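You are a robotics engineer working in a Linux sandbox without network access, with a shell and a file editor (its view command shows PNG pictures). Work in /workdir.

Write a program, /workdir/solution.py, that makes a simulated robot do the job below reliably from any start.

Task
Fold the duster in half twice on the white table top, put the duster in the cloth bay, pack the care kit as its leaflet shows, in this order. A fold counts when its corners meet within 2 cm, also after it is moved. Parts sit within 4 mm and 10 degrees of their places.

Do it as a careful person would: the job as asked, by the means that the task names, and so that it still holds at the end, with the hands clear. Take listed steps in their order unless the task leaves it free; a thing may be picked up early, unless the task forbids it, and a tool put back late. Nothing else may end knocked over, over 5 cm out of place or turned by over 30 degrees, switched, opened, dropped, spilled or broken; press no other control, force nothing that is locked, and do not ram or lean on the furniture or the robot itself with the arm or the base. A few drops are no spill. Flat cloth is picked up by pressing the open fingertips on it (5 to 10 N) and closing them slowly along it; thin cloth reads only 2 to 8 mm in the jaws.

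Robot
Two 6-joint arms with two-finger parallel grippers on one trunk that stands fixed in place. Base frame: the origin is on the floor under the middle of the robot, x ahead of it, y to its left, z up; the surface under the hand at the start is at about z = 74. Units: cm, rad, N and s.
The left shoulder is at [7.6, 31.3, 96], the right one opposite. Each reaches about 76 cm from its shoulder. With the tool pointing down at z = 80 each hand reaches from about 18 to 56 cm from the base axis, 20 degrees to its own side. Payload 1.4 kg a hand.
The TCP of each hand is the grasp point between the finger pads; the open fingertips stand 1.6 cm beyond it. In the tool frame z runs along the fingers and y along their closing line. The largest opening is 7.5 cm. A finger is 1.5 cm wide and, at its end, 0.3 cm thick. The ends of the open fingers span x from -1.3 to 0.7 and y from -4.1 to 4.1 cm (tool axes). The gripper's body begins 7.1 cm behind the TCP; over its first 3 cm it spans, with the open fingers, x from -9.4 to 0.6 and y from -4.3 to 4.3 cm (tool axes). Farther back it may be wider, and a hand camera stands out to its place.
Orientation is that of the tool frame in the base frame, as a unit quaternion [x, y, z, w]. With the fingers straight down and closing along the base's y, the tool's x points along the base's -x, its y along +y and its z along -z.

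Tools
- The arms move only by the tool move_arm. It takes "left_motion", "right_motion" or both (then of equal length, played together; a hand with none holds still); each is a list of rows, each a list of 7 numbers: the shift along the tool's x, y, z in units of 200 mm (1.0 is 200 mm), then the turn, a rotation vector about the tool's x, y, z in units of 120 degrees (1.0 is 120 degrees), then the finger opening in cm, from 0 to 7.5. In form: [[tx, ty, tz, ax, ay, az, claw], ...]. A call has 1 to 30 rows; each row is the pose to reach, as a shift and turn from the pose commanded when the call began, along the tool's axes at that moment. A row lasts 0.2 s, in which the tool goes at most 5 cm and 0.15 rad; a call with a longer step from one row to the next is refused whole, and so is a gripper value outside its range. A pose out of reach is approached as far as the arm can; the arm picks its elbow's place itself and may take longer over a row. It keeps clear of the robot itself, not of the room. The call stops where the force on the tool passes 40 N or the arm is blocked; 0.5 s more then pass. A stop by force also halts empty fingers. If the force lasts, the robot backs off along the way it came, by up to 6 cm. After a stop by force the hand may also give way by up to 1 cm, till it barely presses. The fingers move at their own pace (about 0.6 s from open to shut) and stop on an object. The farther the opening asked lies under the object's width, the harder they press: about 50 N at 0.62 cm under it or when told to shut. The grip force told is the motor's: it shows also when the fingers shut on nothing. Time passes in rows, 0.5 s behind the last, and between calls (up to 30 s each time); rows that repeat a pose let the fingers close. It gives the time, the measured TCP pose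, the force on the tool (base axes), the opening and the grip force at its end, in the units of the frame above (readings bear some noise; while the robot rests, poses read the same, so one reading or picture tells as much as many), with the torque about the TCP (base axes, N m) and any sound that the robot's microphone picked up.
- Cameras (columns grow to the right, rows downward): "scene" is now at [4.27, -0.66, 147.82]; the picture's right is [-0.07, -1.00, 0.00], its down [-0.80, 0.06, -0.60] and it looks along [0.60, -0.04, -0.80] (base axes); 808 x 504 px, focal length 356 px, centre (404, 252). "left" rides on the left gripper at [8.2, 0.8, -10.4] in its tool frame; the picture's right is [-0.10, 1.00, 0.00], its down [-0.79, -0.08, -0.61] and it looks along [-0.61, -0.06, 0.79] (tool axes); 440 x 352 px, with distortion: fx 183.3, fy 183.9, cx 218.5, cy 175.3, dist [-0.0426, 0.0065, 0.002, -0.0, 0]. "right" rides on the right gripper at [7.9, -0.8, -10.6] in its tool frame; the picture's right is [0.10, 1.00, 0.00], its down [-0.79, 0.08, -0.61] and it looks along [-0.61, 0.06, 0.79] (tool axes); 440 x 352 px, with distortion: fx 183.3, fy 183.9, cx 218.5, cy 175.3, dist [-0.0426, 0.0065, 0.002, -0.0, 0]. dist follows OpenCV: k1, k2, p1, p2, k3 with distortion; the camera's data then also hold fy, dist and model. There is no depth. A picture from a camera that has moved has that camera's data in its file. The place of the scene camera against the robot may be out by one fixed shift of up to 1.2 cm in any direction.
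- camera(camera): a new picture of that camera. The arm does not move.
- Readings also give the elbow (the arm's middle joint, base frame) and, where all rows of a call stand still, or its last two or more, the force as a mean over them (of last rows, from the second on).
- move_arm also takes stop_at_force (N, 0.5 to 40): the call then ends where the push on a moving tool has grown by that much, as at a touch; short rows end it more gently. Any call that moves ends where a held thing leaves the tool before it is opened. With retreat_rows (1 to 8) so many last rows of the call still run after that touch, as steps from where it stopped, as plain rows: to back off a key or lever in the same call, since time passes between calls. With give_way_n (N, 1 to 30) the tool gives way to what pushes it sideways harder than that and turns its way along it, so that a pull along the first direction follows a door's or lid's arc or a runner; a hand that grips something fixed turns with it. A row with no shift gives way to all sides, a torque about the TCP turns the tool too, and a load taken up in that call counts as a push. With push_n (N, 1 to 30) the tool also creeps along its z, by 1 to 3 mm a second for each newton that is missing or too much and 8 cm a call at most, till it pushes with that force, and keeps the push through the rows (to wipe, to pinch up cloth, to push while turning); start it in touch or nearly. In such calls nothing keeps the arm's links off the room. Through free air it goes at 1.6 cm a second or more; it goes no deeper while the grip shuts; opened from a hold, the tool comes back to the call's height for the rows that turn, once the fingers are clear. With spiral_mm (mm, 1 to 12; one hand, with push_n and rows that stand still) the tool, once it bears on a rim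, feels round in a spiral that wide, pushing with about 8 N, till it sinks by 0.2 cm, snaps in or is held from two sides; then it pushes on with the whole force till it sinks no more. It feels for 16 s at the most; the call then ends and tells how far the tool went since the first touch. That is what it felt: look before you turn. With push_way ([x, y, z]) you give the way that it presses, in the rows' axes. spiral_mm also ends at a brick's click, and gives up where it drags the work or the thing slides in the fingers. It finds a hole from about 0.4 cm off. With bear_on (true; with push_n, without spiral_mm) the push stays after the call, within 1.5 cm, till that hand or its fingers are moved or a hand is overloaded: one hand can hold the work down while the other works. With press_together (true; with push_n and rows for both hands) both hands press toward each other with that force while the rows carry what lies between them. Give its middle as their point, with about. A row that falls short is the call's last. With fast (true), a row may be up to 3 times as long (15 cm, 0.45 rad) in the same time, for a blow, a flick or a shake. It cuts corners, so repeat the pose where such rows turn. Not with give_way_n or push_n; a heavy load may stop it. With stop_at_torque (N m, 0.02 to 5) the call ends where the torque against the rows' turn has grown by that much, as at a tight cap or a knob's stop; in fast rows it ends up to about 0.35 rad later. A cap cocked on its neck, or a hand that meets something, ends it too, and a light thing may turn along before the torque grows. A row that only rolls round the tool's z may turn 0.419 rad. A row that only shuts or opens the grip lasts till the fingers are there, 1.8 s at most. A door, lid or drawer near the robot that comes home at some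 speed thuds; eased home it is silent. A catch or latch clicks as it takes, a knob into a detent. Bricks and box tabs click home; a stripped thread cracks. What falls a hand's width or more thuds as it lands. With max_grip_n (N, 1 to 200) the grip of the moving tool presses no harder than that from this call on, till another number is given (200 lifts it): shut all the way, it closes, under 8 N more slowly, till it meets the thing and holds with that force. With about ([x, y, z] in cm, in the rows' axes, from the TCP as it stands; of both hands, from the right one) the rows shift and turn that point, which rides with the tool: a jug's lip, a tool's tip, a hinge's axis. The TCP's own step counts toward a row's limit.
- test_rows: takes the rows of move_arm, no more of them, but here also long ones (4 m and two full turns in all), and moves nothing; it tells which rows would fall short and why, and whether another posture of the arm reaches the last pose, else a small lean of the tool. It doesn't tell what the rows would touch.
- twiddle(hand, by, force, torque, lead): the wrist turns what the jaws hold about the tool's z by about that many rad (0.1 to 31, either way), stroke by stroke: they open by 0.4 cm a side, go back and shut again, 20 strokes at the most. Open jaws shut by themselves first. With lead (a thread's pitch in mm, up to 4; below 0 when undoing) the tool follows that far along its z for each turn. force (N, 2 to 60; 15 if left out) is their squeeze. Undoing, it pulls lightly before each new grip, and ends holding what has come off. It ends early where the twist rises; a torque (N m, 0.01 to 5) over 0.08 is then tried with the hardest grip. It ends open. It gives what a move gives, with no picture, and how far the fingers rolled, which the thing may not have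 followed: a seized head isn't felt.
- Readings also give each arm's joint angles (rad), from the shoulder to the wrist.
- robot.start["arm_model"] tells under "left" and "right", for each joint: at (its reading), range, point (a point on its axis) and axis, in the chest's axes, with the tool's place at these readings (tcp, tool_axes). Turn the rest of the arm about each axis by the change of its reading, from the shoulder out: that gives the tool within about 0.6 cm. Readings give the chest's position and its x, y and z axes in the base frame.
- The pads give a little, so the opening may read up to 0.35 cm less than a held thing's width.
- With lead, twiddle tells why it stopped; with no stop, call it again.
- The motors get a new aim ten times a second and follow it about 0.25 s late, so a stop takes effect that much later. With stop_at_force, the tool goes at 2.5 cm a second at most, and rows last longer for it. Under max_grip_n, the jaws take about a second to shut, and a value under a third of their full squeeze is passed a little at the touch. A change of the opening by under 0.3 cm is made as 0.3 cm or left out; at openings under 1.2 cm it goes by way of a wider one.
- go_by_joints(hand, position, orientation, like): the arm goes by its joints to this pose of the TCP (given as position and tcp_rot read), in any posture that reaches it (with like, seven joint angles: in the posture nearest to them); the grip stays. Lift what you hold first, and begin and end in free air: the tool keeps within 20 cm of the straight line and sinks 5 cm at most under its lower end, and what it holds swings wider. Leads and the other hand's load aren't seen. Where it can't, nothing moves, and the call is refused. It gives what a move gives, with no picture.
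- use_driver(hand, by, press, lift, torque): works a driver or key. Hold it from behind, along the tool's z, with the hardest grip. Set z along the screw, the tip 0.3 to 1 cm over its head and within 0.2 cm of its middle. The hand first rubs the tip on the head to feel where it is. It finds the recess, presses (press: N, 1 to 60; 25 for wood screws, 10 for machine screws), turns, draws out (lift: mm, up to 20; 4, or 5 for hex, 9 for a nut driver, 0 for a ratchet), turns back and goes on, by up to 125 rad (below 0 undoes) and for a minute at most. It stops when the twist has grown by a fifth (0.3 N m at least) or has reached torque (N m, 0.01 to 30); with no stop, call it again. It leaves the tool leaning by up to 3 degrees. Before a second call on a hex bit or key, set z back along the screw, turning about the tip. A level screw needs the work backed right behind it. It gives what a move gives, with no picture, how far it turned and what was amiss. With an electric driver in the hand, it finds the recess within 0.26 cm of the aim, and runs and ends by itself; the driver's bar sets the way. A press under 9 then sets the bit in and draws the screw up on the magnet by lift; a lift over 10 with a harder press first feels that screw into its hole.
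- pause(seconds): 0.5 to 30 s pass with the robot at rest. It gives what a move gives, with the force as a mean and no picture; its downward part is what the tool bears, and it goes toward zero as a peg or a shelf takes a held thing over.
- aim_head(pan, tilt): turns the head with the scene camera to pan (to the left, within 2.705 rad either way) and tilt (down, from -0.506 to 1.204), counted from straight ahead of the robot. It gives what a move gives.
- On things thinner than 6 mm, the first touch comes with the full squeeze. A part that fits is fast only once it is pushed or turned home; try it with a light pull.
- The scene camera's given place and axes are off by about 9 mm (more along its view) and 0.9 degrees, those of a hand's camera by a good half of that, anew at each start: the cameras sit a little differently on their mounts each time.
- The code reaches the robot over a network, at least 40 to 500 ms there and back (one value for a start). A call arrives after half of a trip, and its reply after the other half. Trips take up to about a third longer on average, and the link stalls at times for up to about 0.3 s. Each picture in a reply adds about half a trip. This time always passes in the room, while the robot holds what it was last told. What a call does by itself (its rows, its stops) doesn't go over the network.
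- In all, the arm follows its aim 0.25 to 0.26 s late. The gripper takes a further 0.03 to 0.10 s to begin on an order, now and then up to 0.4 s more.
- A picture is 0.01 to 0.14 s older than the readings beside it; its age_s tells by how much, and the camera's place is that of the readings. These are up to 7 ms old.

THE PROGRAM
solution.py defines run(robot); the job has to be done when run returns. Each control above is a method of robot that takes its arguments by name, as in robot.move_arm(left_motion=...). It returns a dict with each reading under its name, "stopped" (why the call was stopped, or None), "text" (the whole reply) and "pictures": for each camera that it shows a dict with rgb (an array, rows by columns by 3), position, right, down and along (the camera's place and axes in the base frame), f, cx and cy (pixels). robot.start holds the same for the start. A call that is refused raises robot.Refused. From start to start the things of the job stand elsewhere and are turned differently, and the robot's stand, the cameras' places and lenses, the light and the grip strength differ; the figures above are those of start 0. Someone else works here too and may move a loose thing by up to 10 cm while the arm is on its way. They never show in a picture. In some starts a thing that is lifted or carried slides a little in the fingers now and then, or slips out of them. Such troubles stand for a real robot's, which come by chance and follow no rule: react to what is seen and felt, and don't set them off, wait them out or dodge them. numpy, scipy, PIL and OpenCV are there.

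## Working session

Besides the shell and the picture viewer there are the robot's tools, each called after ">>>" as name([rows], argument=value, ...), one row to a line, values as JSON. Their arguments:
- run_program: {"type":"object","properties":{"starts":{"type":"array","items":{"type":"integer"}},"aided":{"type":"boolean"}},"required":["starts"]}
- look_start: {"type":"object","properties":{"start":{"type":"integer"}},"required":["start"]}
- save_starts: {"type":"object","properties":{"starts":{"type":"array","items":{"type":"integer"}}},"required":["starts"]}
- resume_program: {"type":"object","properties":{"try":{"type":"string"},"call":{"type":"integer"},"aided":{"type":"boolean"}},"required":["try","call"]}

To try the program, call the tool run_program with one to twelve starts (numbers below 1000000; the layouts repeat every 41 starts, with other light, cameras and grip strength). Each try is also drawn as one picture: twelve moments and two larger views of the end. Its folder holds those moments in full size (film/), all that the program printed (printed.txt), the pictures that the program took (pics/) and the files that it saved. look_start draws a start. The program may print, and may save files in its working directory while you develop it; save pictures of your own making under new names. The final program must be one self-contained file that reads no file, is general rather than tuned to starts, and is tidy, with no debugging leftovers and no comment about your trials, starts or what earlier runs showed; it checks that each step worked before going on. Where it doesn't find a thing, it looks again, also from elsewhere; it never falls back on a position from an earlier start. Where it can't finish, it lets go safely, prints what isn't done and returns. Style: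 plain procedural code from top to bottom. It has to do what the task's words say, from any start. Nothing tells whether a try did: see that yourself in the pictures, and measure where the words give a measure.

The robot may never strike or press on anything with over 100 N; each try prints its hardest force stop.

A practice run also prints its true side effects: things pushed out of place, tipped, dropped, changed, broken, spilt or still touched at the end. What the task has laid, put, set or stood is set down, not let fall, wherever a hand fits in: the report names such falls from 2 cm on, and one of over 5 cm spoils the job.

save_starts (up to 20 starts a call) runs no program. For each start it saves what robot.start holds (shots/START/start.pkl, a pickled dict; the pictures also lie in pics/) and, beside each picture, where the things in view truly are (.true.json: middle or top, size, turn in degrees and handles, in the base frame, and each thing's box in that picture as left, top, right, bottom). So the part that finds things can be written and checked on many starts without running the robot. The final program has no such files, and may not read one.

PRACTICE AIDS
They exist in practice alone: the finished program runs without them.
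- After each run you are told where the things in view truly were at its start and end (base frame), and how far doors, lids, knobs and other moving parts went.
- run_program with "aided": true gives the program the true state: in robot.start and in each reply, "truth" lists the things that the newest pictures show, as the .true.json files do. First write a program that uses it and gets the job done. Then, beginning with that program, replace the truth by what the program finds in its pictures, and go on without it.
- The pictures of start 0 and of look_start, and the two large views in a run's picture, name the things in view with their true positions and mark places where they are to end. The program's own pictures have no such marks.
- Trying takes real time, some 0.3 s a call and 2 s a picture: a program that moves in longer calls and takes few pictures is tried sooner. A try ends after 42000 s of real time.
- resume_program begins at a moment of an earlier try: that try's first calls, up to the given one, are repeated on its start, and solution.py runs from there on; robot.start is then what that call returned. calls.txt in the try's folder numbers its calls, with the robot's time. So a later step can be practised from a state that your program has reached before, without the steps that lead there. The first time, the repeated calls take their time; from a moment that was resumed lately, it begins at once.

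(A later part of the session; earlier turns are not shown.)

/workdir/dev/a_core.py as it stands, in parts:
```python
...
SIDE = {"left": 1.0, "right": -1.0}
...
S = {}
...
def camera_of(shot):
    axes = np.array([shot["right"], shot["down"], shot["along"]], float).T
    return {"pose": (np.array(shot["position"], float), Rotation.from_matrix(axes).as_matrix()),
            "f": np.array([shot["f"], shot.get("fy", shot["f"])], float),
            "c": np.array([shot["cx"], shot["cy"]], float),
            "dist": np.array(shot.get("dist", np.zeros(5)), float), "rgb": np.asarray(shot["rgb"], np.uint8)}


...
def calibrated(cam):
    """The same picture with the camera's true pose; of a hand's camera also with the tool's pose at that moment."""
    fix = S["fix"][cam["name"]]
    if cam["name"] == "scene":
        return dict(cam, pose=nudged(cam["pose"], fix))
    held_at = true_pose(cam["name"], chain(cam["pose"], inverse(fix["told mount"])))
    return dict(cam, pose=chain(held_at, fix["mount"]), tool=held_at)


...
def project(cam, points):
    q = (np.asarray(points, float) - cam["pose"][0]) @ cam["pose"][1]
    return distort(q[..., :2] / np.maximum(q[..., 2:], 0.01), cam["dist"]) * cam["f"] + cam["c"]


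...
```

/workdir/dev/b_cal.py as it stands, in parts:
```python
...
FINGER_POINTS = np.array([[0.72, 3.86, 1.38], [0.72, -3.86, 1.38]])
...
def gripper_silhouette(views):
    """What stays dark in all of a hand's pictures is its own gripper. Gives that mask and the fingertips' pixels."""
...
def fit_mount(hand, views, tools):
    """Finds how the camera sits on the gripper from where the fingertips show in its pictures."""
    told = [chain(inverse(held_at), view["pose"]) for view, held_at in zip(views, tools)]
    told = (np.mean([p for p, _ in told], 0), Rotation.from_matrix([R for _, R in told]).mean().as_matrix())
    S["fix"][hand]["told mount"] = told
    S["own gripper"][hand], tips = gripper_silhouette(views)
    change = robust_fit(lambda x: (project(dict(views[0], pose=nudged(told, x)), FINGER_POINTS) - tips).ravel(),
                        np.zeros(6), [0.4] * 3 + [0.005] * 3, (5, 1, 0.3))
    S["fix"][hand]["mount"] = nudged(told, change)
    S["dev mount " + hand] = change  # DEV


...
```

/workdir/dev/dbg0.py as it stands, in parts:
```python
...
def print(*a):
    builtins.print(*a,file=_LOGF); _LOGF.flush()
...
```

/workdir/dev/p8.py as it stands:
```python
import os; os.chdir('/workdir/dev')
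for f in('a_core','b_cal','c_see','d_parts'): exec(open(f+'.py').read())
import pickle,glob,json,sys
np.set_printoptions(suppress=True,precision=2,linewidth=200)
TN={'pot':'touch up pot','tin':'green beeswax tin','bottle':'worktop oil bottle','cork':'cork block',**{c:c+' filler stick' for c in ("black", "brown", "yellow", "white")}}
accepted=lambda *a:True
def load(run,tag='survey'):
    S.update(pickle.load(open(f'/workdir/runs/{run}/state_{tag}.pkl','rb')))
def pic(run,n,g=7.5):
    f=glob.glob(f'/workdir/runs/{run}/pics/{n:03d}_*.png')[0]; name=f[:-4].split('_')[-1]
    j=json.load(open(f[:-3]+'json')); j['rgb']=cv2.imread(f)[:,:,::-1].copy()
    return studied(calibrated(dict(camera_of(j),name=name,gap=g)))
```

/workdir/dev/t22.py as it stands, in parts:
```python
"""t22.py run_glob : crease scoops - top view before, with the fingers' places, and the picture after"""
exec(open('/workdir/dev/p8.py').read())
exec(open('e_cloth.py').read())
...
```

View /tmp/m.png

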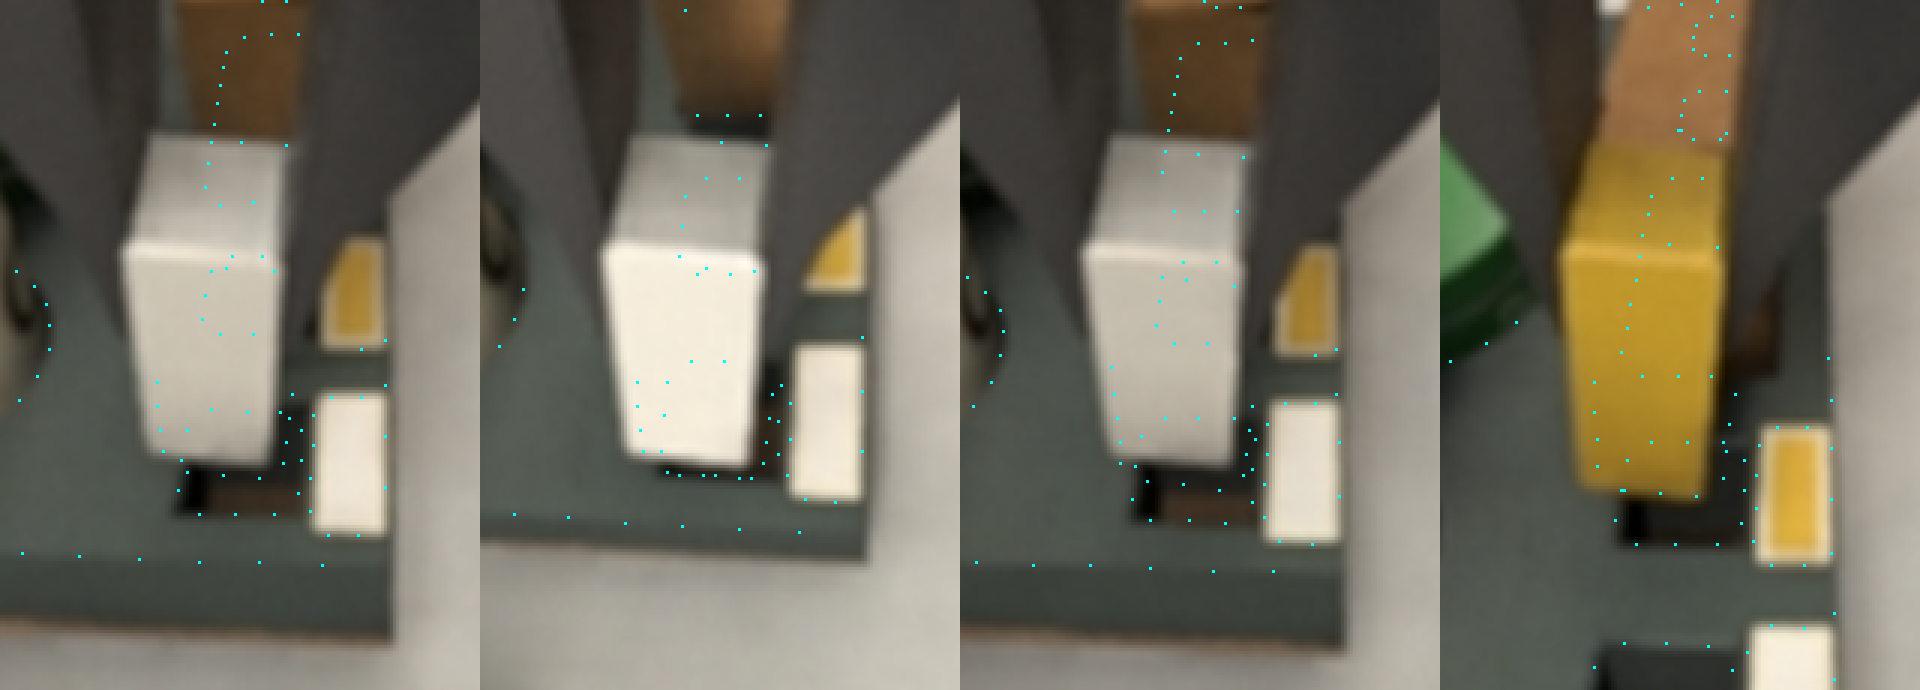

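```bash
cd /workdir/dev && cat > t23.py <<'E'
exec(open('/workdir/dev/p8.py').read())
ims=[]
for run in sorted(glob.glob('/workdir/runs/'+sys.argv[1])):
    run=run.split('/')[-1]
    f=sorted(glob.glob(f'/workdir/runs/{run}/state_*.pkl'))
    if not f: continue
    S.update(pickle.load(open(f[0],'rb')))
    row=[]
    for hand in SIDE:
        fs=sorted(glob.glob(f'/workdir/runs/{run}/pics/0[0-9][0-9]_{hand}.png'))[1:9]
        views=[]
        for g in fs:
            j=json.load(open(g[:-3]+'json')); j['rgb']=cv2.imread(g)[:,:,::-1].copy(); views.append(dict(camera_of(j),name=hand))
        m,tips=gripper_silhouette(views)
        told=project(dict(views[0],pose=S['fix'][hand]['told mount']),FINGER_POINTS); now=project(dict(views[0],pose=S['fix'][hand]['mount']),FINGER_POINTS)
        print(run,hand,S['dev mount '+hand][:3],np.degrees(S['dev mount '+hand][3:]),(tips-told).ravel(),(tips-now).ravel())
        b=np.max([v['rgb'] for v in views],0)[:,:,::-1].copy()
        b=cv2.resize(b,None,fx=2,fy=2)
        for t in tips: cv2.circle(b,tuple(np.int32(t*2+1)),3,(0,0,255),1)
        b=b[260:420,290:590]; cv2.putText(b,run[4:]+hand,(2,12),0,0.5,(255,0,0),1); ims.append(b)
while len(ims)%6: ims.append(0*ims[0])
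cv2.imwrite('/tmp/m.png',np.vstack([np.hstack(ims[i:i+6]) for i in range(0,len(ims),6)]))
E
python3 t23.py '184*'
```

```text
184_start0 left [-0.43  0.16 -0.63] [-0.08 -0.09  0.1 ] [ -3.63 -10.15  -1.68  -8.84] [-0.04 -0.86  0.03  0.07]
184_start0 right [ 0.12  0.42 -0.2 ] [-0.12 -0.    0.09] [-6.31 -1.76 -5.   -0.27] [-0.02 -1.01  0.    0.1 ]
184_start12 left [ 0.5   0.08 -0.06] [ 0.07  0.05 -0.12] [-1.65  6.44  5.58  4.9 ] [-0.02  0.84  4.74 -0.09]
184_start12 right [ 0.5   0.2  -0.14] [-0.07  0.04  0.06] [-4.61  4.04 -1.88  4.7 ] [-0.03 -0.05  0.02  0.07]
184_start15 left [-0.25 -0.41  0.58] [-0.06  0.01  0.19] [8.28 0.24 2.93 1.26] [ 0.46 -0.14 -0.03  0.18]
184_start15 right [-0.59  0.56 -0.02] [ 0.02 -0.07 -0.19] [-5.39 -7.36 -8.34 -8.85] [ 0.    0.11 -0.02 -0.65]
184_start19 left [-0.36 -0.14  0.2 ] [-0.05 -0.03  0.11] [ 2.83 -3.41 -4.77 -2.7 ] [ 0.02 -0.08 -4.74  0.08]
184_start19 right [-0.43  0.23 -0.38] [ 0.07 -0.07 -0.19] [-2.68 -7.43  3.84 -8.32] [-0.02  0.14  6.34 -0.21]
184_start2 left [0.19 0.18 0.28] [-0.09  0.04  0.09] [-1.79  4.23 -2.45  4.55] [ 0.   -0.07 -0.01  0.09]
184_start2 right [-0.21 -0.36  0.01] [-0.06 -0.02  0.2 ] [ 5.56 -2.28  4.84 -1.76] [ 0.03 -0.17 -0.01  0.15]
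184_start22 left [ 0.22 -0.61  0.31] [ 0.13  0.04 -0.05] [9.23 4.27 7.8  3.85] [ 0.03  0.07 -0.   -0.06]
184_start22 right [-0.07  0.04  0.18] [-0.02  0.    0.02] [ 0.28  0.38 -1.14  0.37] [ 0.02 -0.02 -0.02  0.02]
184_start28 left [-0.31  0.31  0.56] [-0.04  0.   -0.03] [-2.4   0.59 -6.9   0.97] [ 0.03  0.   -0.04  0.  ]
184_start28 right [-0.22 -0.42  0.23] [ 0.03 -0.01  0.07] [ 7.08 -0.41  5.15 -0.53] [ 0.03 -0.02 -0.01  0.02]
184_start4 left [ 0.49  0.49 -0.22] [ 0.01  0.04 -0.13] [-7.64  4.88 -3.98  4.1 ] [-0.05  0.1   0.03 -0.08]
184_start4 right [ 0.32 -0.15  0.09] [ 0.1   0.04 -0.12] [1.06 4.71 2.08 4.44] [-0.01  0.12  0.02 -0.09]
184_start6 left [-0.58 -0.18 -0.17] [-0.03 -0.07  0.11] [ 2.5  -8.66  0.85 -7.92] [ 0.01 -0.09 -0.    0.06]
184_start6 right [ 0.3  -0.32 -0.42] [ 0.15  0.01 -0.18] [1.82 1.42 5.81 0.66] [-0.06  0.45  0.07 -0.24]
184_start8 left [ 0.53 -0.13 -0.4 ] [ 0.08  0.03 -0.08] [0.14 3.42 4.45 2.58] [-0.05  0.09  0.06 -0.08]
184_start8 right [-0.23  0.04  0.23] [ 0.08 -0.01 -0.13] [ 6.76 -0.77 -1.49 -1.5 ] [ 5.88  0.11 -0.02 -0.11]
```

View /tmp/m.png

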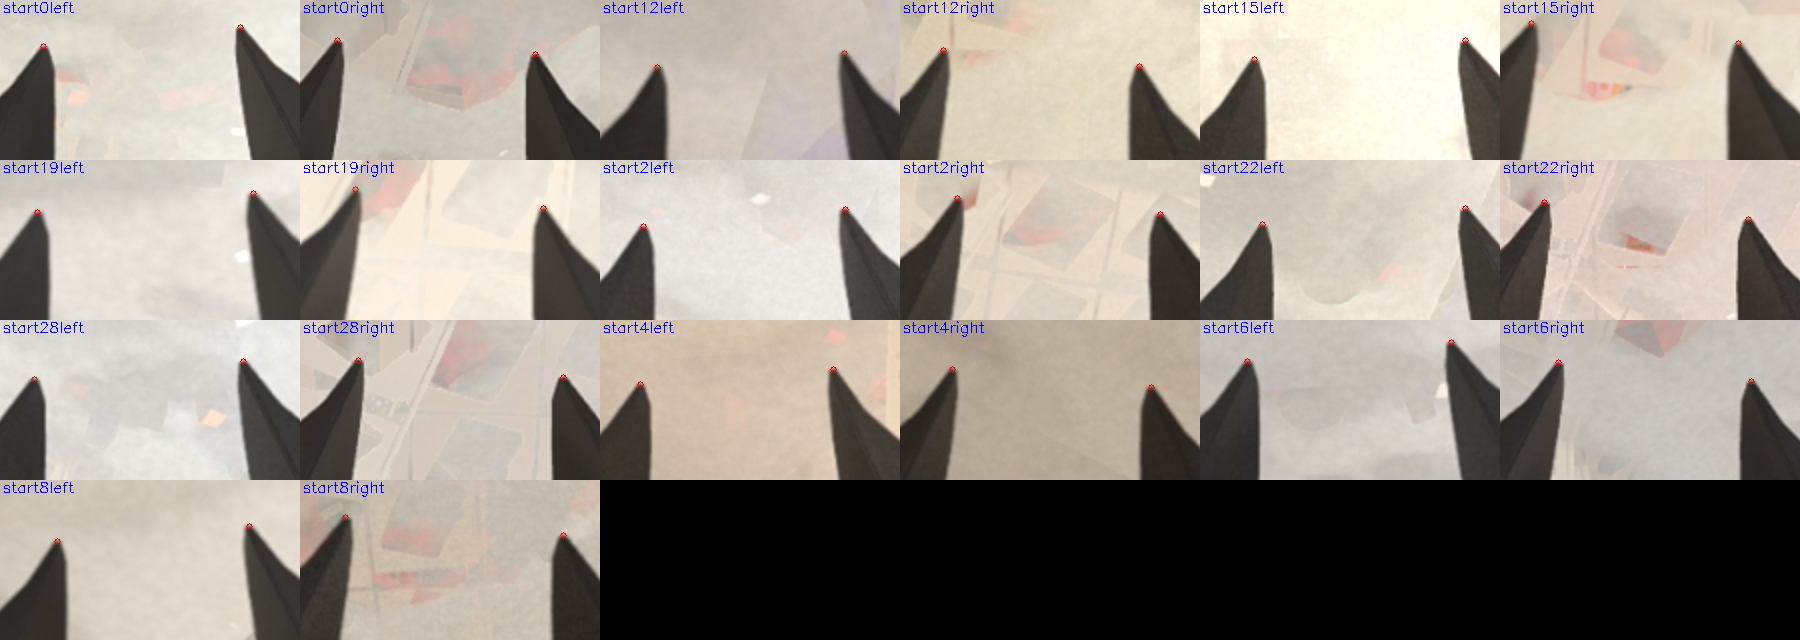

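```bash
cd /workdir/runs && grep -n "Not done\|insert \|shift \|moved\|search" 184_start10/log.txt | cut -c1-200 | tail -42; awk '/insert pot/{f=1} f' 184_start10/log.txt | grep -v "caddy_from" | cut -c1-200 | head -90
```

```text
304:1629.4 search tin 1 0.81 [47.3 46.6 76.3] 0.65 [47.1 46.4 76.9] [46.9, 46.1, 76.3]
305:1638.7 search tin 3 0.84 [47.2 46.4 76.3] 0.53 [47.1 46.1 76.9] [46.9, 46.1, 76.3]
306:1643.7 shift left tin pitch 0 cost 0.05 [47.16 46.36 76.3 ] [30.17 -7.92 76.3 ]
313:1676.7 insert tin pitch 0 cost 0.95 [30.41 -7.98 76.3 ] -33.0 0.0
328:1719.2 shift left bottle pitch 0 cost 0.05 [34.79 37.19 79.6 ] [30.17 -7.92 79.6 ]
335:1752.9 insert bottle pitch 0 cost 0.10 [30.16 -7.92 79.6 ] -48.0 0.0
341:1779.8 search bottle 1 [21.4, -13.0, 76.2]
342:1797.8 search bottle 3 0.30 [ 21.3 -12.9  76.2] [21.4, -13.0, 76.2]
343:1831.3 search bottle 3 0.25 [ 21.3 -12.9  76.2] [21.4, -13.0, 76.2]
344:1851.4 search bottle 7 0.26 [ 21.4 -13.3  76.3] [21.4, -13.0, 76.2]
345:1898.2 search bottle 3 0.23 [ 21.3 -12.9  76.2] [21.4, -13.0, 76.2]
346:1911.8 search bottle 11 0.22 [ 21.5 -13.4  76.2] [21.4, -13.0, 76.2]
347:1955.2 search bottle 13 0.23 [ 21.5 -13.4  76.3] [21.4, -13.0, 76.2]
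348:1996.7 search bottle 15 0.23 [ 21.5 -13.4  76.3] [21.4, -13.0, 76.2]
349:2040.0 search bottle 17 0.23 [ 21.5 -13.4  76.3] [21.4, -13.0, 76.2]
350:2040.0 Not done: packing the part 'bottle' (the part 'bottle' is not to be found).
351:2076.2 shift left cork pitch 0 cost 0.58 [46.65 29.35 77.75] [30.17 -7.92 77.75]
358:2110.9 insert cork pitch 0 cost 0.33 [30.35 -8.01 77.75] -93.0 0.0
375:2159.8 shift left black pitch 0 cost 0.12 [27.69 44.49 77.  ] [30.17 -7.92 77.  ]
382:2195.2 insert black pitch 0 cost 0.56 [30.32 -7.93 77.  ] 87.0 0.0
399:2243.0 shift left brown pitch 0 cost 0.05 [36.21 28.11 77.  ] [30.17 -7.92 77.  ]
406:2275.2 insert brown pitch 15 cost 1.12 [30.31 -8.02 77.  ] -93.0 0.0
421:2323.7 shift left yellow pitch 0 cost 0.05 [28.75 29.58 77.  ] [30.17 -7.92 77.  ]
428:2358.3 insert yellow pitch 0 cost 0.27 [30.46 -8.02 77.  ] -93.0 0.0
445:2407.6 shift left white pitch 0 cost 0.04 [37.85 46.2  77.  ] [30.17 -7.92 77.  ]
452:2441.1 insert white pitch 0 cost 0.26 [30.31 -7.98 77.  ] -93.0 0.0
467:2487.0 shift left pot pitch 0 cost 0.05 [45.41 32.66 76.9 ] [30.17 -7.92 76.9 ]
474:2522.9 insert pot pitch 0 cost 0.49 [30.37 -7.96 76.9 ] -48.0 0.0
493:2576.8 search bottle 1 [21.4, -13.0, 76.2]
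494:2592.9 search bottle 3 0.33 [ 21.3 -12.9  76.3] [21.4, -13.0, 76.2]
495:2629.5 search bottle 3 0.24 [ 21.3 -12.9  76.2] [21.4, -13.0, 76.2]
496:2649.4 search bottle 7 0.30 [ 21.3 -13.1  76.3] [21.4, -13.0, 76.2]
497:2695.6 search bottle 3 0.22 [ 21.3 -12.9  76.2] [21.4, -13.0, 76.2]
498:2709.5 search bottle 11 0.30 [ 21.3 -13.2  76.2] [21.4, -13.0, 76.2]
499:2749.0 search bottle 3 0.24 [ 21.3 -12.9  76.2] [21.4, -13.0, 76.2]
500:2768.4 search bottle 15 0.28 [ 21.3 -13.2  76.2] [21.4, -13.0, 76.2]
501:2814.1 search bottle 3 0.24 [ 21.3 -12.9  76.2] [21.4, -13.0, 76.2]
502:2827.6 search bottle 19 0.27 [ 21.3 -13.2  76.2] [21.4, -13.0, 76.2]
503:2868.6 search bottle 3 0.24 [ 21.3 -12.9  76.2] [21.4, -13.0, 76.2]
504:2888.9 search bottle 23 0.26 [ 21.3 -13.2  76.2] [21.4, -13.0, 76.2]
505:2934.2 search bottle 3 0.26 [ 21.3 -12.9  76.2] [21.4, -13.0, 76.2]
506:2934.2 Not done: packing the part 'bottle' (the part 'bottle' is not to be found).
2522.9 insert pot pitch 0 cost 0.49 [30.37 -7.96 76.9 ] -48.0 0.0
2536.0 look pot 0.75 [-0.25 -0.22 -0.  ] [30.1, -8.4, 76.9]
2541.1 look pot 0.69 [-0.01  0.    0.  ] [30.1, -8.4, 76.9]
2544.2 gripped right p [29.88 -8.49 79.03] aim [29.56 -8.25 78.99] F [0.8, -0.2, 0.0] T [-0.03, 0.03, -0.01] gap 3.08 60.1 None
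2544.2 in hand 0.69 [-0.37  0.    2.13] [0. 0. 0.] [0. 0. 0.]
2551.8 leans [(-1.0, 0, array([1, 1])), (-1.0, 1, array([-1, -1])), (-1.0, 2, array([ 1, -1])), (-1.0, 3, array([-1,  1]))]
2551.8 in hand 0.83 [-0.37  0.    2.13] [0. 0. 0.] [0. 0. 0.]
2551.8 servo pot [ 0.4   0.14 -0.92] [1.25 7.06 0.33] caddy [-0.04 -0.07  0.09] err [0.02 0.04 0.08] [36.1, -47.1, 75.7]
2557.2 servo pot [0.21 0.02 0.22] [-0.37  0.36  0.11] caddy [-0.06  0.14  0.1 ] err [ 0.03  0.17 -0.01] [36.1, -47.1, 75.7]
2559.6 servo pot [-0.18  0.21 -0.01] [-0.16  0.54 -0.02] caddy [-0.11  0.13  0.12] err [0.04 0.15 0.05] [36.1, -47.1, 75.7]
2561.7 servo pot [-0.04  0.01 -0.01] [-0.07 -0.42  0.13] caddy [-0.08  0.16  0.11] err [0.   0.17 0.05] [36.1, -47.1, 75.7]
2566.8 entered [1 1] -0.05 right p [ 26.91 -53.23  80.56] aim [ 27.01 -53.05  80.54] F [0.6, -1.6, -0.4] T [0.01, 0.01, -0.08] gap 3.08 59.7 None
2568.8 home -0.08 right p [ 26.86 -53.41  79.47] aim [ 27.01 -53.05  79.04] F [0.3, -0.3, -0.9] T [-0.04, 0.03, -0.01] gap 3.08 59.7 None
2572.2 in pocket pot 0.78 at 0.00 low 0.78
2576.8 search bottle 1 [21.4, -13.0, 76.2]
2592.9 search bottle 3 0.33 [ 21.3 -12.9  76.3] [21.4, -13.0, 76.2]
2629.5 search bottle 3 0.24 [ 21.3 -12.9  76.2] [21.4, -13.0, 76.2]
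2649.4 search bottle 7 0.30 [ 21.3 -13.1  76.3] [21.4, -13.0, 76.2]
2695.6 search bottle 3 0.22 [ 21.3 -12.9  76.2] [21.4, -13.0, 76.2]
2709.5 search bottle 11 0.30 [ 21.3 -13.2  76.2] [21.4, -13.0, 76.2]
2749.0 search bottle 3 0.24 [ 21.3 -12.9  76.2] [21.4, -13.0, 76.2]
2768.4 search bottle 15 0.28 [ 21.3 -13.2  76.2] [21.4, -13.0, 76.2]
2814.1 search bottle 3 0.24 [ 21.3 -12.9  76.2] [21.4, -13.0, 76.2]
2827.6 search bottle 19 0.27 [ 21.3 -13.2  76.2] [21.4, -13.0, 76.2]
2868.6 search bottle 3 0.24 [ 21.3 -12.9  76.2] [21.4, -13.0, 76.2]
2888.9 search bottle 23 0.26 [ 21.3 -13.2  76.2] [21.4, -13.0, 76.2]
2934.2 search bottle 3 0.26 [ 21.3 -12.9  76.2] [21.4, -13.0, 76.2]
2934.2 Not done: packing the part 'bottle' (the part 'bottle' is not to be found).
2958.5 pushed right p [ 37.94 -52.98  78.24] aim [ 36.15 -49.1   77.  ] F [1.0, -7.2, 4.5] T [0.03, 0.24, 0.22] gap 7.48 0.1 None
2972.3 caddy 0.6601282616592721 [ 36.45 -41.34  74.  ] 2.4128030520892065 [36.5, -41.3, 75.7]
2987.3 pushed right p [ 37.79 -52.04  77.47] aim [ 36.8  -49.63  77.  ] F [-0.5, -4.2, 2.4] T [0.02, 0.02, 0.19] gap 7.52 0.6 None
3000.5 caddy 0.6597818369991106 [ 36.59 -40.57  74.  ] 4.041483661006192 [36.7, -40.5, 75.7]
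3006.3 In the cloth bay: nothing. Packed: tin, cork, black, brown, yellow, white, pot
```

```bash
cd /workdir/runs && sed -n '1,30p;275,341p' 184_start10/log.txt | grep -v caddy_from | cut -c1-210; tail -5 184_start10/printed.txt | cut -c1-300
```

```text
  59.8 labels [[0. 0. 0. 0.]
 [0. 0. 0. 0.]
 [0. 0. 0. 0.]
 [0. 0. 0. 0.]]
  59.8 caddy 0.8696087138753201 [ 33.22 -39.6   74.  ] table [46.67 -6.92] {'black': 9.15, 'brown': 5.45, 'yellow': -5.45, 'white': -9.15}
  59.8 search pot 9 0.77 [46.2 39.9 76.9] [46.0, 39.6, 76.9]
  59.8 search tin 9 0.77 [48.9 10.2 76.3] [48.8, 10.0, 76.3]
  59.8 search bottle 9 0.68 [27.2  5.7 79.6] [27.1, 5.6, 79.6]
  59.8 search cork 9 0.82 [46.6 29.3 77.8] [46.6, 29.1, 77.7]
  59.8 search black 9 0.75 [27.7 44.5 77. ] [27.5, 44.1, 77.0]
  59.8 search brown 9 0.75 [41.8 12.7 77. ] [41.7, 12.6, 77.0]
  59.8 search yellow 9 0.73 [32.1 14.6 77. ] [32.0, 14.4, 77.0]
  59.8 search white 9 0.58 [26.1 14.1 77. ] [26.1, 14.0, 77.0]
  59.8 top 1  ([[34.7, -8.7, 74.1], [41.4, -16.6, 75.3], [36.0, -10.6, 79.5], [35.4, 5.1, 74.1]], 0.21, 80.2) area 167 [10.4, 9.1, 16.6, 13.8, 5.9, 22.5]
  59.8 pocket out of reach cork [-0.7  0. ]
  59.8 pocket out of reach cork [0.8 0. ]
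  59.8 pocket out of reach black [2.3 0. ]
  59.8 pocket out of reach black [ 2.3 -2.5]
  59.8 pocket out of reach black [ 2.3 -5. ]
  59.8 shift caddy 3 -7.5
 160.7 pushed right p [ 34.06 -34.63  77.41] aim [ 33.22 -36.41  77.12] F [1.3, 6.6, 6.8] T [-0.05, 0.23, -0.23] gap 7.48 0.0 None
 175.5 caddy 0.8769327492287488 [ 33.19 -47.14  74.  ] -1.7529641319933744 [33.2, -47.1, 75.7]
 188.8 pushed right p [ 51.68 -47.9   77.17] aim [ 53.36 -47.75  77.12] F [-3.8, 1.2, 2.4] T [0.1, -0.05, 0.04] gap 7.52 0.0 None
 202.4 caddy 0.9001157027987134 [ 36.23 -47.18  74.  ] -2.5371539615521166 [36.1, -47.1, 75.7]
 207.7 shift left bottle pitch 0 cost 0.17 [27.18  5.71 79.6 ] [34.67 37.08 79.6 ]
 215.7 look bottle 0.68 [-0.09  0.09  0.  ] [27.1, 5.6, 79.6]
 219.7 look bottle 0.65 [0.07 0.05 0.  ] [27.1, 5.6, 79.6]
 222.7 gripped left p [26.86  6.13 80.04] aim [26.68  6.18 79.83] F [1.4, -1.0, -0.7] T [-0.01, 0.0, 0.0] gap 4.12 59.3 None
 222.7 in hand 0.58 [-0.46  0.    0.44] [0. 0. 0.] [0. 0. 0.]
 227.7    PLAY stopped in row 13 (left hand): the held thing left the tool; the commanded pose is now the measured one []
1439.3 search pot 3 0.60 [45.4 32.7 76.9] 0.28 [49.3 35.7 75.6] [45.2, 32.5, 76.9]
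1444.8 shift left pot pitch 0 cost 1.19 [45.44 32.68 76.9 ] [30.17 -7.92 76.9 ]
1451.9 look pot 0.32 [0.11 0.07 0.  ] [45.2, 32.5, 76.9]
1455.7 look pot 0.22 [-0.04  0.05  0.  ] [45.2, 32.5, 76.9]
1463.5 search pot 1 0.61 [45.6 33.  76.9] 0.35 [49.5 33.9 75.6] [45.2, 32.5, 76.9]
1473.5 search pot 3 0.61 [45.4 32.7 76.9] 0.26 [49.2 35.6 75.6] [45.2, 32.5, 76.9]
1479.1 shift left pot pitch 0 cost 1.17 [45.45 32.7  76.9 ] [30.17 -7.92 76.9 ]
1486.3 look pot 0.32 [0.14 0.08 0.  ] [45.2, 32.5, 76.9]
1490.0 look pot 0.22 [-0.08  0.05  0.  ] [45.2, 32.5, 76.9]
1497.8 search pot 1 0.61 [45.6 33.  76.9] 0.36 [49.3 33.6 75.6] [45.2, 32.5, 76.9]
1508.0 search pot 3 0.60 [45.4 32.7 76.9] 0.28 [49.2 35.7 75.6] [45.2, 32.5, 76.9]
1513.6 shift left pot pitch 0 cost 1.18 [45.44 32.7  76.9 ] [30.17 -7.92 76.9 ]
1520.8 look pot 0.30 [0.13 0.06 0.  ] [45.2, 32.5, 76.9]
1524.3 look pot 0.22 [-0.26  0.34 -0.  ] [45.2, 32.5, 76.9]
1532.0 search pot 1 0.60 [45.6 33.  76.9] 0.35 [49.5 33.8 75.6] [45.2, 32.5, 76.9]
1542.1 search pot 3 0.59 [45.4 32.7 76.9] 0.27 [49.3 35.8 75.6] [45.2, 32.5, 76.9]
1547.6 shift left pot pitch 0 cost 1.18 [45.42 32.7  76.9 ] [30.17 -7.92 76.9 ]
1554.8 look pot 0.31 [0.15 0.07 0.  ] [45.2, 32.5, 76.9]
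1558.3 look pot 0.22 [-0.09  0.08  0.  ] [45.2, 32.5, 76.9]
1565.9 search pot 1 0.61 [45.6 33.  76.9] 0.36 [49.5 33.9 75.6] [45.2, 32.5, 76.9]
1576.0 search pot 3 0.62 [45.4 32.7 76.9] 0.28 [49.2 35.8 75.6] [45.2, 32.5, 76.9]
1581.4 shift left pot pitch 0 cost 1.18 [45.42 32.71 76.9 ] [30.17 -7.92 76.9 ]
1588.7 look pot 0.36 [-0.01  0.28 -0.  ] [45.2, 32.5, 76.9]
1592.3 look pot 0.23 [ 0.07 -0.07  0.  ] [45.2, 32.5, 76.9]
1600.0 search pot 1 0.60 [45.6 33.  76.9] 0.35 [49.4 33.8 75.6] [45.2, 32.5, 76.9]
1610.0 search pot 3 0.60 [45.4 32.7 76.9] 0.27 [49.2 35.7 75.6] [45.2, 32.5, 76.9]
1610.0 Not done: packing the part 'pot' (the part 'pot' is not in its pocket).
1617.2 shift left tin pitch 10 cost 0.22 [55.52 44.68 76.3 ] [30.17 -7.92 76.3 ]
1623.2 look tin 0.06 [ 1.48 -1.72  0.  ] [46.9, 46.1, 76.3]
1629.4 search tin 1 0.81 [47.3 46.6 76.3] 0.65 [47.1 46.4 76.9] [46.9, 46.1, 76.3]
1638.7 search tin 3 0.84 [47.2 46.4 76.3] 0.53 [47.1 46.1 76.9] [46.9, 46.1, 76.3]
1643.7 shift left tin pitch 0 cost 0.05 [47.16 46.36 76.3 ] [30.17 -7.92 76.3 ]
1648.7 look tin 0.79 [-0.07  0.1   0.  ] [46.9, 46.1, 76.3]
1652.2 look tin 0.72 [-0.01 -0.04  0.  ] [46.9, 46.1, 76.3]
1655.3 gripped left p [46.7  46.41 78.57] aim [46.78 46.24 78.14] F [2.1, 0.9, 0.3] T [0.02, 0.02, 0.0] gap 5.76 59.9 None
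1655.3 in hand 0.74 [-0.38 -0.    2.22] [0. 0. 0.] [0. 0. 0.]
1662.7 in hand 0.66 [-0.38 -0.    2.22] [0. 0. 0.] [0. 0. 0.]
1665.3 stood left p [30.2  -7.66 78.44] aim [29.96 -7.59 78.22] F [1.6, -0.3, 2.0] T [0.01, 0.04, 0.01] gap 5.76 60.2 None
1676.7 insert tin pitch 0 cost 0.95 [30.41 -7.98 76.3 ] -33.0 0.0
1688.4 look tin 0.81 [-0.32 -0.12 -0.  ] [30.1, -8.3, 76.3]
1693.2 look tin 0.80 [ 0.06 -0.05 -0.  ] [30.1, -8.3, 76.3]
1696.7 gripped right p [29.86 -8.39 78.53] aim [29.76 -8.47 78.38] F [-0.1, 0.6, 0.3] T [-0.04, -0.01, -0.04] gap 5.72 59.7 None
1696.7 in hand 0.79 [-0.34 -0.    2.21] [0. 0. 0.] [0. 0. 0.]
1703.7 leans [(-1.0, 0, array([1, 1])), (-1.0, 1, array([-1, -1])), (-1.0, 2, array([ 1, -1])), (-1.0, 3, array([-1,  1]))]
1703.7 in hand 0.75 [-0.34 -0.    2.21] [0. 0. 0.] [0. 0. 0.]
1703.7 servo tin [ 0.04  0.03 -0.43] [-0.96  3.37  0.01] caddy [-0.02 -0.04  0.14] err [0.01 0.06 0.06] [36.1, -47.1, 75.7]
1709.0 servo tin [-0.03  0.12 -0.07] [0.14 0.64 0.11] caddy [-0.05  0.09  0.09] err [ 0.02  0.11 -0.01] [36.1, -47.1, 75.7]
1714.1 entered [1 1] -0.20 right p [ 27.16 -46.53  79.85] aim [ 27.25 -46.5   80.1 ] F [0.6, 0.3, -0.9] T [0.0, 0.02, 0.0] gap 5.72 59.6 None
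1715.9 home -0.06 right p [ 27.29 -46.67  78.93] aim [ 27.25 -46.5   78.6 ] F [0.6, -0.1, 2.1] T [0.05, -0.04, -0.01] gap 5.72 60.1 None
1719.2 in pocket tin 0.70 at -0.15 low 0.70
1719.2 shift left bottle pitch 0 cost 0.05 [34.79 37.19 79.6 ] [30.17 -7.92 79.6 ]
1724.5 look bottle 0.74 [ 0.04 -0.25  0.  ] [34.7, 36.7, 79.6]
1728.7 look bottle 0.63 [-0.01  0.01  0.  ] [34.7, 36.7, 79.6]
1732.0 gripped left p [34.46 36.87 80.04] aim [34.52 36.87 79.82] F [0.0, -0.1, 1.3] T [-0.04, -0.04, 0.01] gap 4.12 59.5 None
1732.0 in hand 0.50 [-0.38 -0.    0.44] [-0.18 -0.03 -0.02] [-0.    2.55  0.03]
1739.0 in hand 0.56 [-0.57 -0.03  0.43] [ 0.14 -0.02  0.39] [ 0.   -1.08 -0.  ]
1741.6 stood left p [29.96 -7.52 80.42] aim [29.97 -7.51 80.1 ] F [-0.6, -0.6, 2.8] T [0.02, 0.07, -0.04] gap 4.12 59.1 None
1752.9 insert bottle pitch 0 cost 0.10 [30.16 -7.92 79.6 ] -48.0 0.0
1762.8 look bottle 0.72 [-0.21 -0.13  0.  ] [29.9, -8.2, 79.6]
1766.7 look bottle 0.74 [0.07 0.01 0.  ] [29.9, -8.2, 79.6]
1769.8 gripped right p [29.61 -8.39 80.05] aim [29.51 -8.33 79.79] F [1.6, 1.1, 1.1] T [0.03, 0.07, 0.04] gap 4.12 59.7 None
1769.8 in hand 0.75 [-0.49 -0.    0.45] [0. 0. 0.] [0. 0. 0.]
1774.6    PLAY stopped in row 9 (right hand): the held thing left the tool; the commanded pose is now the measured one []
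1779.8 search bottle 1 [21.4, -13.0, 76.2]
```

```bash
cd /workdir/runs && for s in 2 6; do echo == $s; awk '/Not done: fold/{f=1} f' 184_start$s/log.txt | grep -v "caddy_from\|servo" | cut -c1-170 | head -24; done; echo == 22;  awk '/insert white/{f=1} f' 184_start22/log.txt | grep -v "caddy_from" | cut -c1-190 | head -50
```

```text
== 2
 998.5 Not done: folding the duster and putting it in the cloth bay (time).
 999.8 search pot 1 0.77 [44.8 36.7 76.9] 0.51 [45.3 37.  75.6] [44.8, 36.4, 76.9]
1007.7 search pot 3 0.79 [44.9 36.7 76.9] 0.33 [47.5 40.2 75.6] [44.8, 36.4, 76.9]
1011.6 search pot 1 0.78 [44.8 36.7 76.9] 0.49 [45.2 37.1 75.6] [44.8, 36.4, 76.9]
1019.5 search pot 3 0.80 [44.8 36.7 76.9] 0.34 [48.1 39.9 75.6] [44.8, 36.4, 76.9]
1023.3 search pot 1 0.77 [44.8 36.6 76.9] 0.52 [45.3 37.  75.6] [44.8, 36.4, 76.9]
1031.2 search pot 3 0.80 [44.8 36.7 76.9] 0.35 [48.3 33.8 75.6] [44.8, 36.4, 76.9]
1035.1 search pot 1 0.77 [44.8 36.6 76.9] 0.50 [45.2 37.1 75.6] [44.8, 36.4, 76.9]
1043.3 search pot 3 0.80 [44.8 36.7 76.9] 0.33 [48.  39.9 75.6] [44.8, 36.4, 76.9]
1047.2 search pot 1 0.77 [44.8 36.6 76.9] 0.51 [45.3 37.  75.6] [44.8, 36.4, 76.9]
1055.4 search pot 3 0.80 [44.9 36.7 76.9] 0.35 [48.3 33.9 75.6] [44.8, 36.4, 76.9]
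1059.3 search pot 1 0.77 [44.8 36.6 76.9] 0.50 [45.3 37.  75.6] [44.8, 36.4, 76.9]
1067.5 search pot 3 0.80 [44.8 36.7 76.9] 0.33 [48.1 39.9 75.6] [44.8, 36.4, 76.9]
1071.5 search pot 1 0.77 [44.8 36.6 76.9] 0.46 [45.3 37.1 75.6] [44.8, 36.4, 76.9]
1079.5 search pot 3 0.80 [44.8 36.7 76.9] 0.34 [48.  39.8 75.6] [44.8, 36.4, 76.9]
1083.3 search pot 1 0.77 [44.8 36.6 76.9] 0.51 [45.3 37.  75.6] [44.8, 36.4, 76.9]
1091.5 search pot 3 0.80 [44.9 36.7 76.9] 0.35 [48.2 39.8 75.6] [44.8, 36.4, 76.9]
1095.5 search pot 1 0.77 [44.8 36.6 76.9] 0.50 [45.3 37.1 75.6] [44.8, 36.4, 76.9]
1103.5 search pot 3 0.79 [44.9 36.7 76.9] 0.33 [48.5 34.  75.6] [44.8, 36.4, 76.9]
1107.3 search pot 1 0.78 [44.8 36.7 76.9] 0.50 [45.2 37.  75.6] [44.8, 36.4, 76.9]
1115.4 search pot 3 0.80 [44.8 36.7 76.9] 0.34 [48.1 39.9 75.6] [44.8, 36.4, 76.9]
1115.4 Not done: packing the part 'pot' (the part 'pot' is not in its pocket).
1120.4 search tin 1 0.79 [53.4 44.  76.3] 0.67 [52.9 43.6 76.9] [53.4, 43.7, 76.3]
1128.1 search tin 3 0.87 [53.4 44.1 76.3] 0.57 [53.  43.7 76.9] [53.4, 43.7, 76.3]
== 6
1072.1 Not done: folding the duster and putting it in the cloth bay (time).
1073.8 search pot 1 0.74 [41.1 50.9 76.9] 0.48 [44.5 54.7 75.6] [40.9, 50.7, 76.9]
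1082.4 search pot 3 0.80 [41.2 51.  76.9] 0.31 [44.2 54.7 75.6] [40.9, 50.7, 76.9]
1086.5 search pot 1 0.74 [41.1 50.9 76.9] 0.47 [44.5 54.7 75.6] [40.9, 50.7, 76.9]
1095.4 search pot 3 0.80 [41.2 51.  76.9] 0.31 [44.  54.8 75.6] [40.9, 50.7, 76.9]
1099.3 search pot 1 0.74 [41.2 51.  76.9] 0.49 [44.4 54.8 75.6] [40.9, 50.7, 76.9]
1108.1 search pot 3 0.81 [41.2 51.  76.9] 0.31 [43.5 54.8 75.6] [40.9, 50.7, 76.9]
1112.0 search pot 1 0.73 [41.2 50.9 76.9] 0.49 [44.4 54.8 75.6] [40.9, 50.7, 76.9]
1120.8 search pot 3 0.80 [41.2 51.  76.9] 0.31 [43.7 55.  75.6] [40.9, 50.7, 76.9]
1124.9 search pot 1 0.74 [41.2 51.  76.9] 0.48 [44.5 54.7 75.6] [40.9, 50.7, 76.9]
1133.7 search pot 3 0.79 [41.2 51.  76.9] 0.30 [45.4 49.4 75.6] [40.9, 50.7, 76.9]
1137.8 search pot 1 0.74 [41.2 50.9 76.9] 0.48 [44.5 54.7 75.6] [40.9, 50.7, 76.9]
1146.4 search pot 3 0.81 [41.2 51.  76.9] 0.33 [43.5 55.  75.6] [40.9, 50.7, 76.9]
1150.2 search pot 1 0.74 [41.2 51.  76.9] 0.46 [44.2 54.9 75.6] [40.9, 50.7, 76.9]
1158.9 search pot 3 0.80 [41.2 51.  76.9] 0.32 [44.  54.7 75.6] [40.9, 50.7, 76.9]
1162.8 search pot 1 0.74 [41.2 51.  76.9] 0.47 [44.5 54.7 75.6] [40.9, 50.7, 76.9]
1171.4 search pot 3 0.80 [41.2 51.  76.9] 0.31 [43.5 54.7 75.6] [40.9, 50.7, 76.9]
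1175.4 search pot 1 0.74 [41.1 50.9 76.9] 0.48 [44.4 54.8 75.6] [40.9, 50.7, 76.9]
1184.2 search pot 3 0.80 [41.2 51.  76.9] 0.30 [43.5 54.7 75.6] [40.9, 50.7, 76.9]
1188.1 search pot 1 0.74 [41.2 51.  76.9] 0.47 [44.4 54.9 75.6] [40.9, 50.7, 76.9]
1196.8 search pot 3 0.80 [41.2 51.  76.9] 0.30 [44.3 54.9 75.6] [40.9, 50.7, 76.9]
1196.8 Not done: packing the part 'pot' (the part 'pot' is not in its pocket).
1202.0 search tin 1 0.79 [47.1 31.6 76.3] 0.65 [46.7 31.3 76.9] [46.8, 31.2, 76.3]
1211.3 search tin 3 0.85 [47.1 31.5 76.3] 0.58 [46.8 31.2 76.9] [46.8, 31.2, 76.3]
== 22
1624.2 insert white pitch -8 cost 0.86 [ 29.59 -22.31  77.  ] 90.0 0.0
1632.8 look white 0.27 [ 1.61 -0.39  0.  ] [33.2, -23.4, 74.9]
1639.5 search white 1 0.40 [ 32.5 -22.4  77. ] 0.63 [ 33.7 -23.3  74.9] [33.2, -23.4, 74.9]
1647.7 search white 3 0.42 [ 31.7 -22.8  77. ] 0.63 [ 33.6 -23.4  74.9] [33.2, -23.4, 74.9]
1654.2 search white 1 0.41 [ 32.6 -22.5  77. ] 0.63 [ 33.7 -23.3  74.9] [33.2, -23.4, 74.9]
1662.5 search white 3 0.41 [ 31.8 -22.9  77. ] 0.63 [ 33.5 -23.4  74.9] [33.2, -23.4, 74.9]
1669.0 search white 1 0.40 [ 32.5 -22.3  77. ] 0.63 [ 33.7 -23.3  74.9] [33.2, -23.4, 74.9]
1677.3 search white 3 0.40 [ 31.7 -22.8  77. ] 0.64 [ 33.6 -23.4  74.9] [33.2, -23.4, 74.9]
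1683.9 search white 1 0.41 [ 32.6 -22.5  77. ] 0.63 [ 33.7 -23.3  74.9] [33.2, -23.4, 74.9]
1692.2 search white 3 0.40 [ 31.7 -22.8  77. ] 0.62 [ 33.6 -23.4  74.9] [33.2, -23.4, 74.9]
1698.7 search white 1 0.41 [ 32.6 -22.5  77. ] 0.63 [ 33.7 -23.3  74.9] [33.2, -23.4, 74.9]
1706.9 search white 3 0.39 [ 31.7 -22.8  77. ] 0.62 [ 33.6 -23.4  74.9] [33.2, -23.4, 74.9]
1713.5 search white 1 0.39 [ 32.3 -22.2  77. ] 0.63 [ 33.7 -23.3  74.9] [33.2, -23.4, 74.9]
1721.9 search white 3 0.43 [ 31.7 -22.8  77. ] 0.63 [ 33.6 -23.4  74.9] [33.2, -23.4, 74.9]
1728.3 search white 1 0.38 [ 32.9 -22.6  77. ] 0.63 [ 33.7 -23.3  74.9] [33.2, -23.4, 74.9]
1736.5 search white 3 0.42 [ 31.8 -22.9  77. ] 0.63 [ 33.6 -23.4  74.9] [33.2, -23.4, 74.9]
1743.0 search white 1 0.38 [ 32.9 -22.6  77. ] 0.63 [ 33.7 -23.3  74.9] [33.2, -23.4, 74.9]
1751.2 search white 3 0.40 [ 32.  -22.7  77. ] 0.64 [ 33.6 -23.4  74.9] [33.2, -23.4, 74.9]
1757.9 search white 1 0.40 [ 32.6 -22.5  77. ] 0.62 [ 33.7 -23.3  74.9] [33.2, -23.4, 74.9]
1766.1 search white 3 0.38 [ 31.7 -22.9  77. ] 0.64 [ 33.5 -23.4  74.9] [33.2, -23.4, 74.9]
1766.1 Not done: packing the part 'white' (the part 'white' is not in its pocket).
1773.2 search white 1 0.39 [ 32.8 -22.6  77. ] 0.63 [ 33.6 -23.3  74.9] [33.2, -23.4, 74.9]
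1782.4 search white 3 0.39 [ 31.6 -22.9  77. ] 0.66 [ 33.5 -23.4  74.9] [33.2, -23.4, 74.9]
1788.8 search white 1 0.38 [ 31.9 -22.   77. ] 0.63 [ 33.7 -23.3  74.9] 0.20 [ 26.5 -49.1  80. ] [33.2, -23.4, 74.9]
1797.1 search white 3 0.43 [ 31.7 -22.9  77. ] 0.65 [ 33.6 -23.4  74.9] [33.2, -23.4, 74.9]
1803.6 search white 1 0.41 [ 32.6 -22.4  77. ] 0.63 [ 33.6 -23.3  74.9] [33.2, -23.4, 74.9]
1811.8 search white 3 0.42 [ 31.7 -22.9  77. ] 0.64 [ 33.6 -23.4  74.9] [33.2, -23.4, 74.9]
1818.3 search white 1 0.39 [ 32.7 -22.5  77. ] 0.63 [ 33.6 -23.3  74.9] [33.2, -23.4, 74.9]
1826.5 search white 3 0.42 [ 31.7 -22.8  77. ] 0.64 [ 33.6 -23.4  74.9] [33.2, -23.4, 74.9]
1833.1 search white 1 0.40 [ 32.6 -22.5  77. ] 0.63 [ 33.7 -23.3  74.9] [33.2, -23.4, 74.9]
1841.2 search white 3 0.43 [ 31.6 -22.8  77. ] 0.64 [ 33.6 -23.4  74.9] [33.2, -23.4, 74.9]
1847.7 search white 1 0.40 [ 32.5 -22.3  77. ] 0.62 [ 33.7 -23.3  74.9] [33.2, -23.4, 74.9]
1855.9 search white 3 0.41 [ 31.7 -22.9  77. ] 0.64 [ 33.6 -23.4  74.9] [33.2, -23.4, 74.9]
1862.4 search white 1 0.41 [ 32.6 -22.5  77. ] 0.63 [ 33.6 -23.3  74.9] [33.2, -23.4, 74.9]
1870.6 search white 3 0.42 [ 31.7 -22.8  77. ] 0.64 [ 33.6 -23.4  74.9] [33.2, -23.4, 74.9]
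1877.1 search white 1 0.40 [ 32.6 -22.4  77. ] 0.63 [ 33.7 -23.3  74.9] [33.2, -23.4, 74.9]
1885.5 search white 3 0.42 [ 31.7 -22.8  77. ] 0.63 [ 33.5 -23.4  74.9] [33.2, -23.4, 74.9]
1892.0 search white 1 0.39 [ 33.4 -22.8  77. ] 0.63 [ 33.7 -23.3  74.9] [33.2, -23.4, 74.9]
1900.3 search white 3 0.40 [ 31.7 -22.8  77. ] 0.63 [ 33.6 -23.4  74.9] [33.2, -23.4, 74.9]
1906.9 search white 1 0.39 [ 32.6 -22.6  77. ] 0.63 [ 33.7 -23.3  74.9] 0.21 [ 26.4 -48.6  80. ] [33.2, -23.4, 74.9]
1915.0 search white 3 0.43 [ 31.7 -22.8  77. ] 0.62 [ 33.6 -23.4  74.9] [33.2, -23.4, 74.9]
1915.0 Not done: packing the part 'white' (the part 'white' is not in its pocket).
1922.2 In the cloth bay: nothing. Packed: pot, tin, bottle, cork, black, brown, yellow
```

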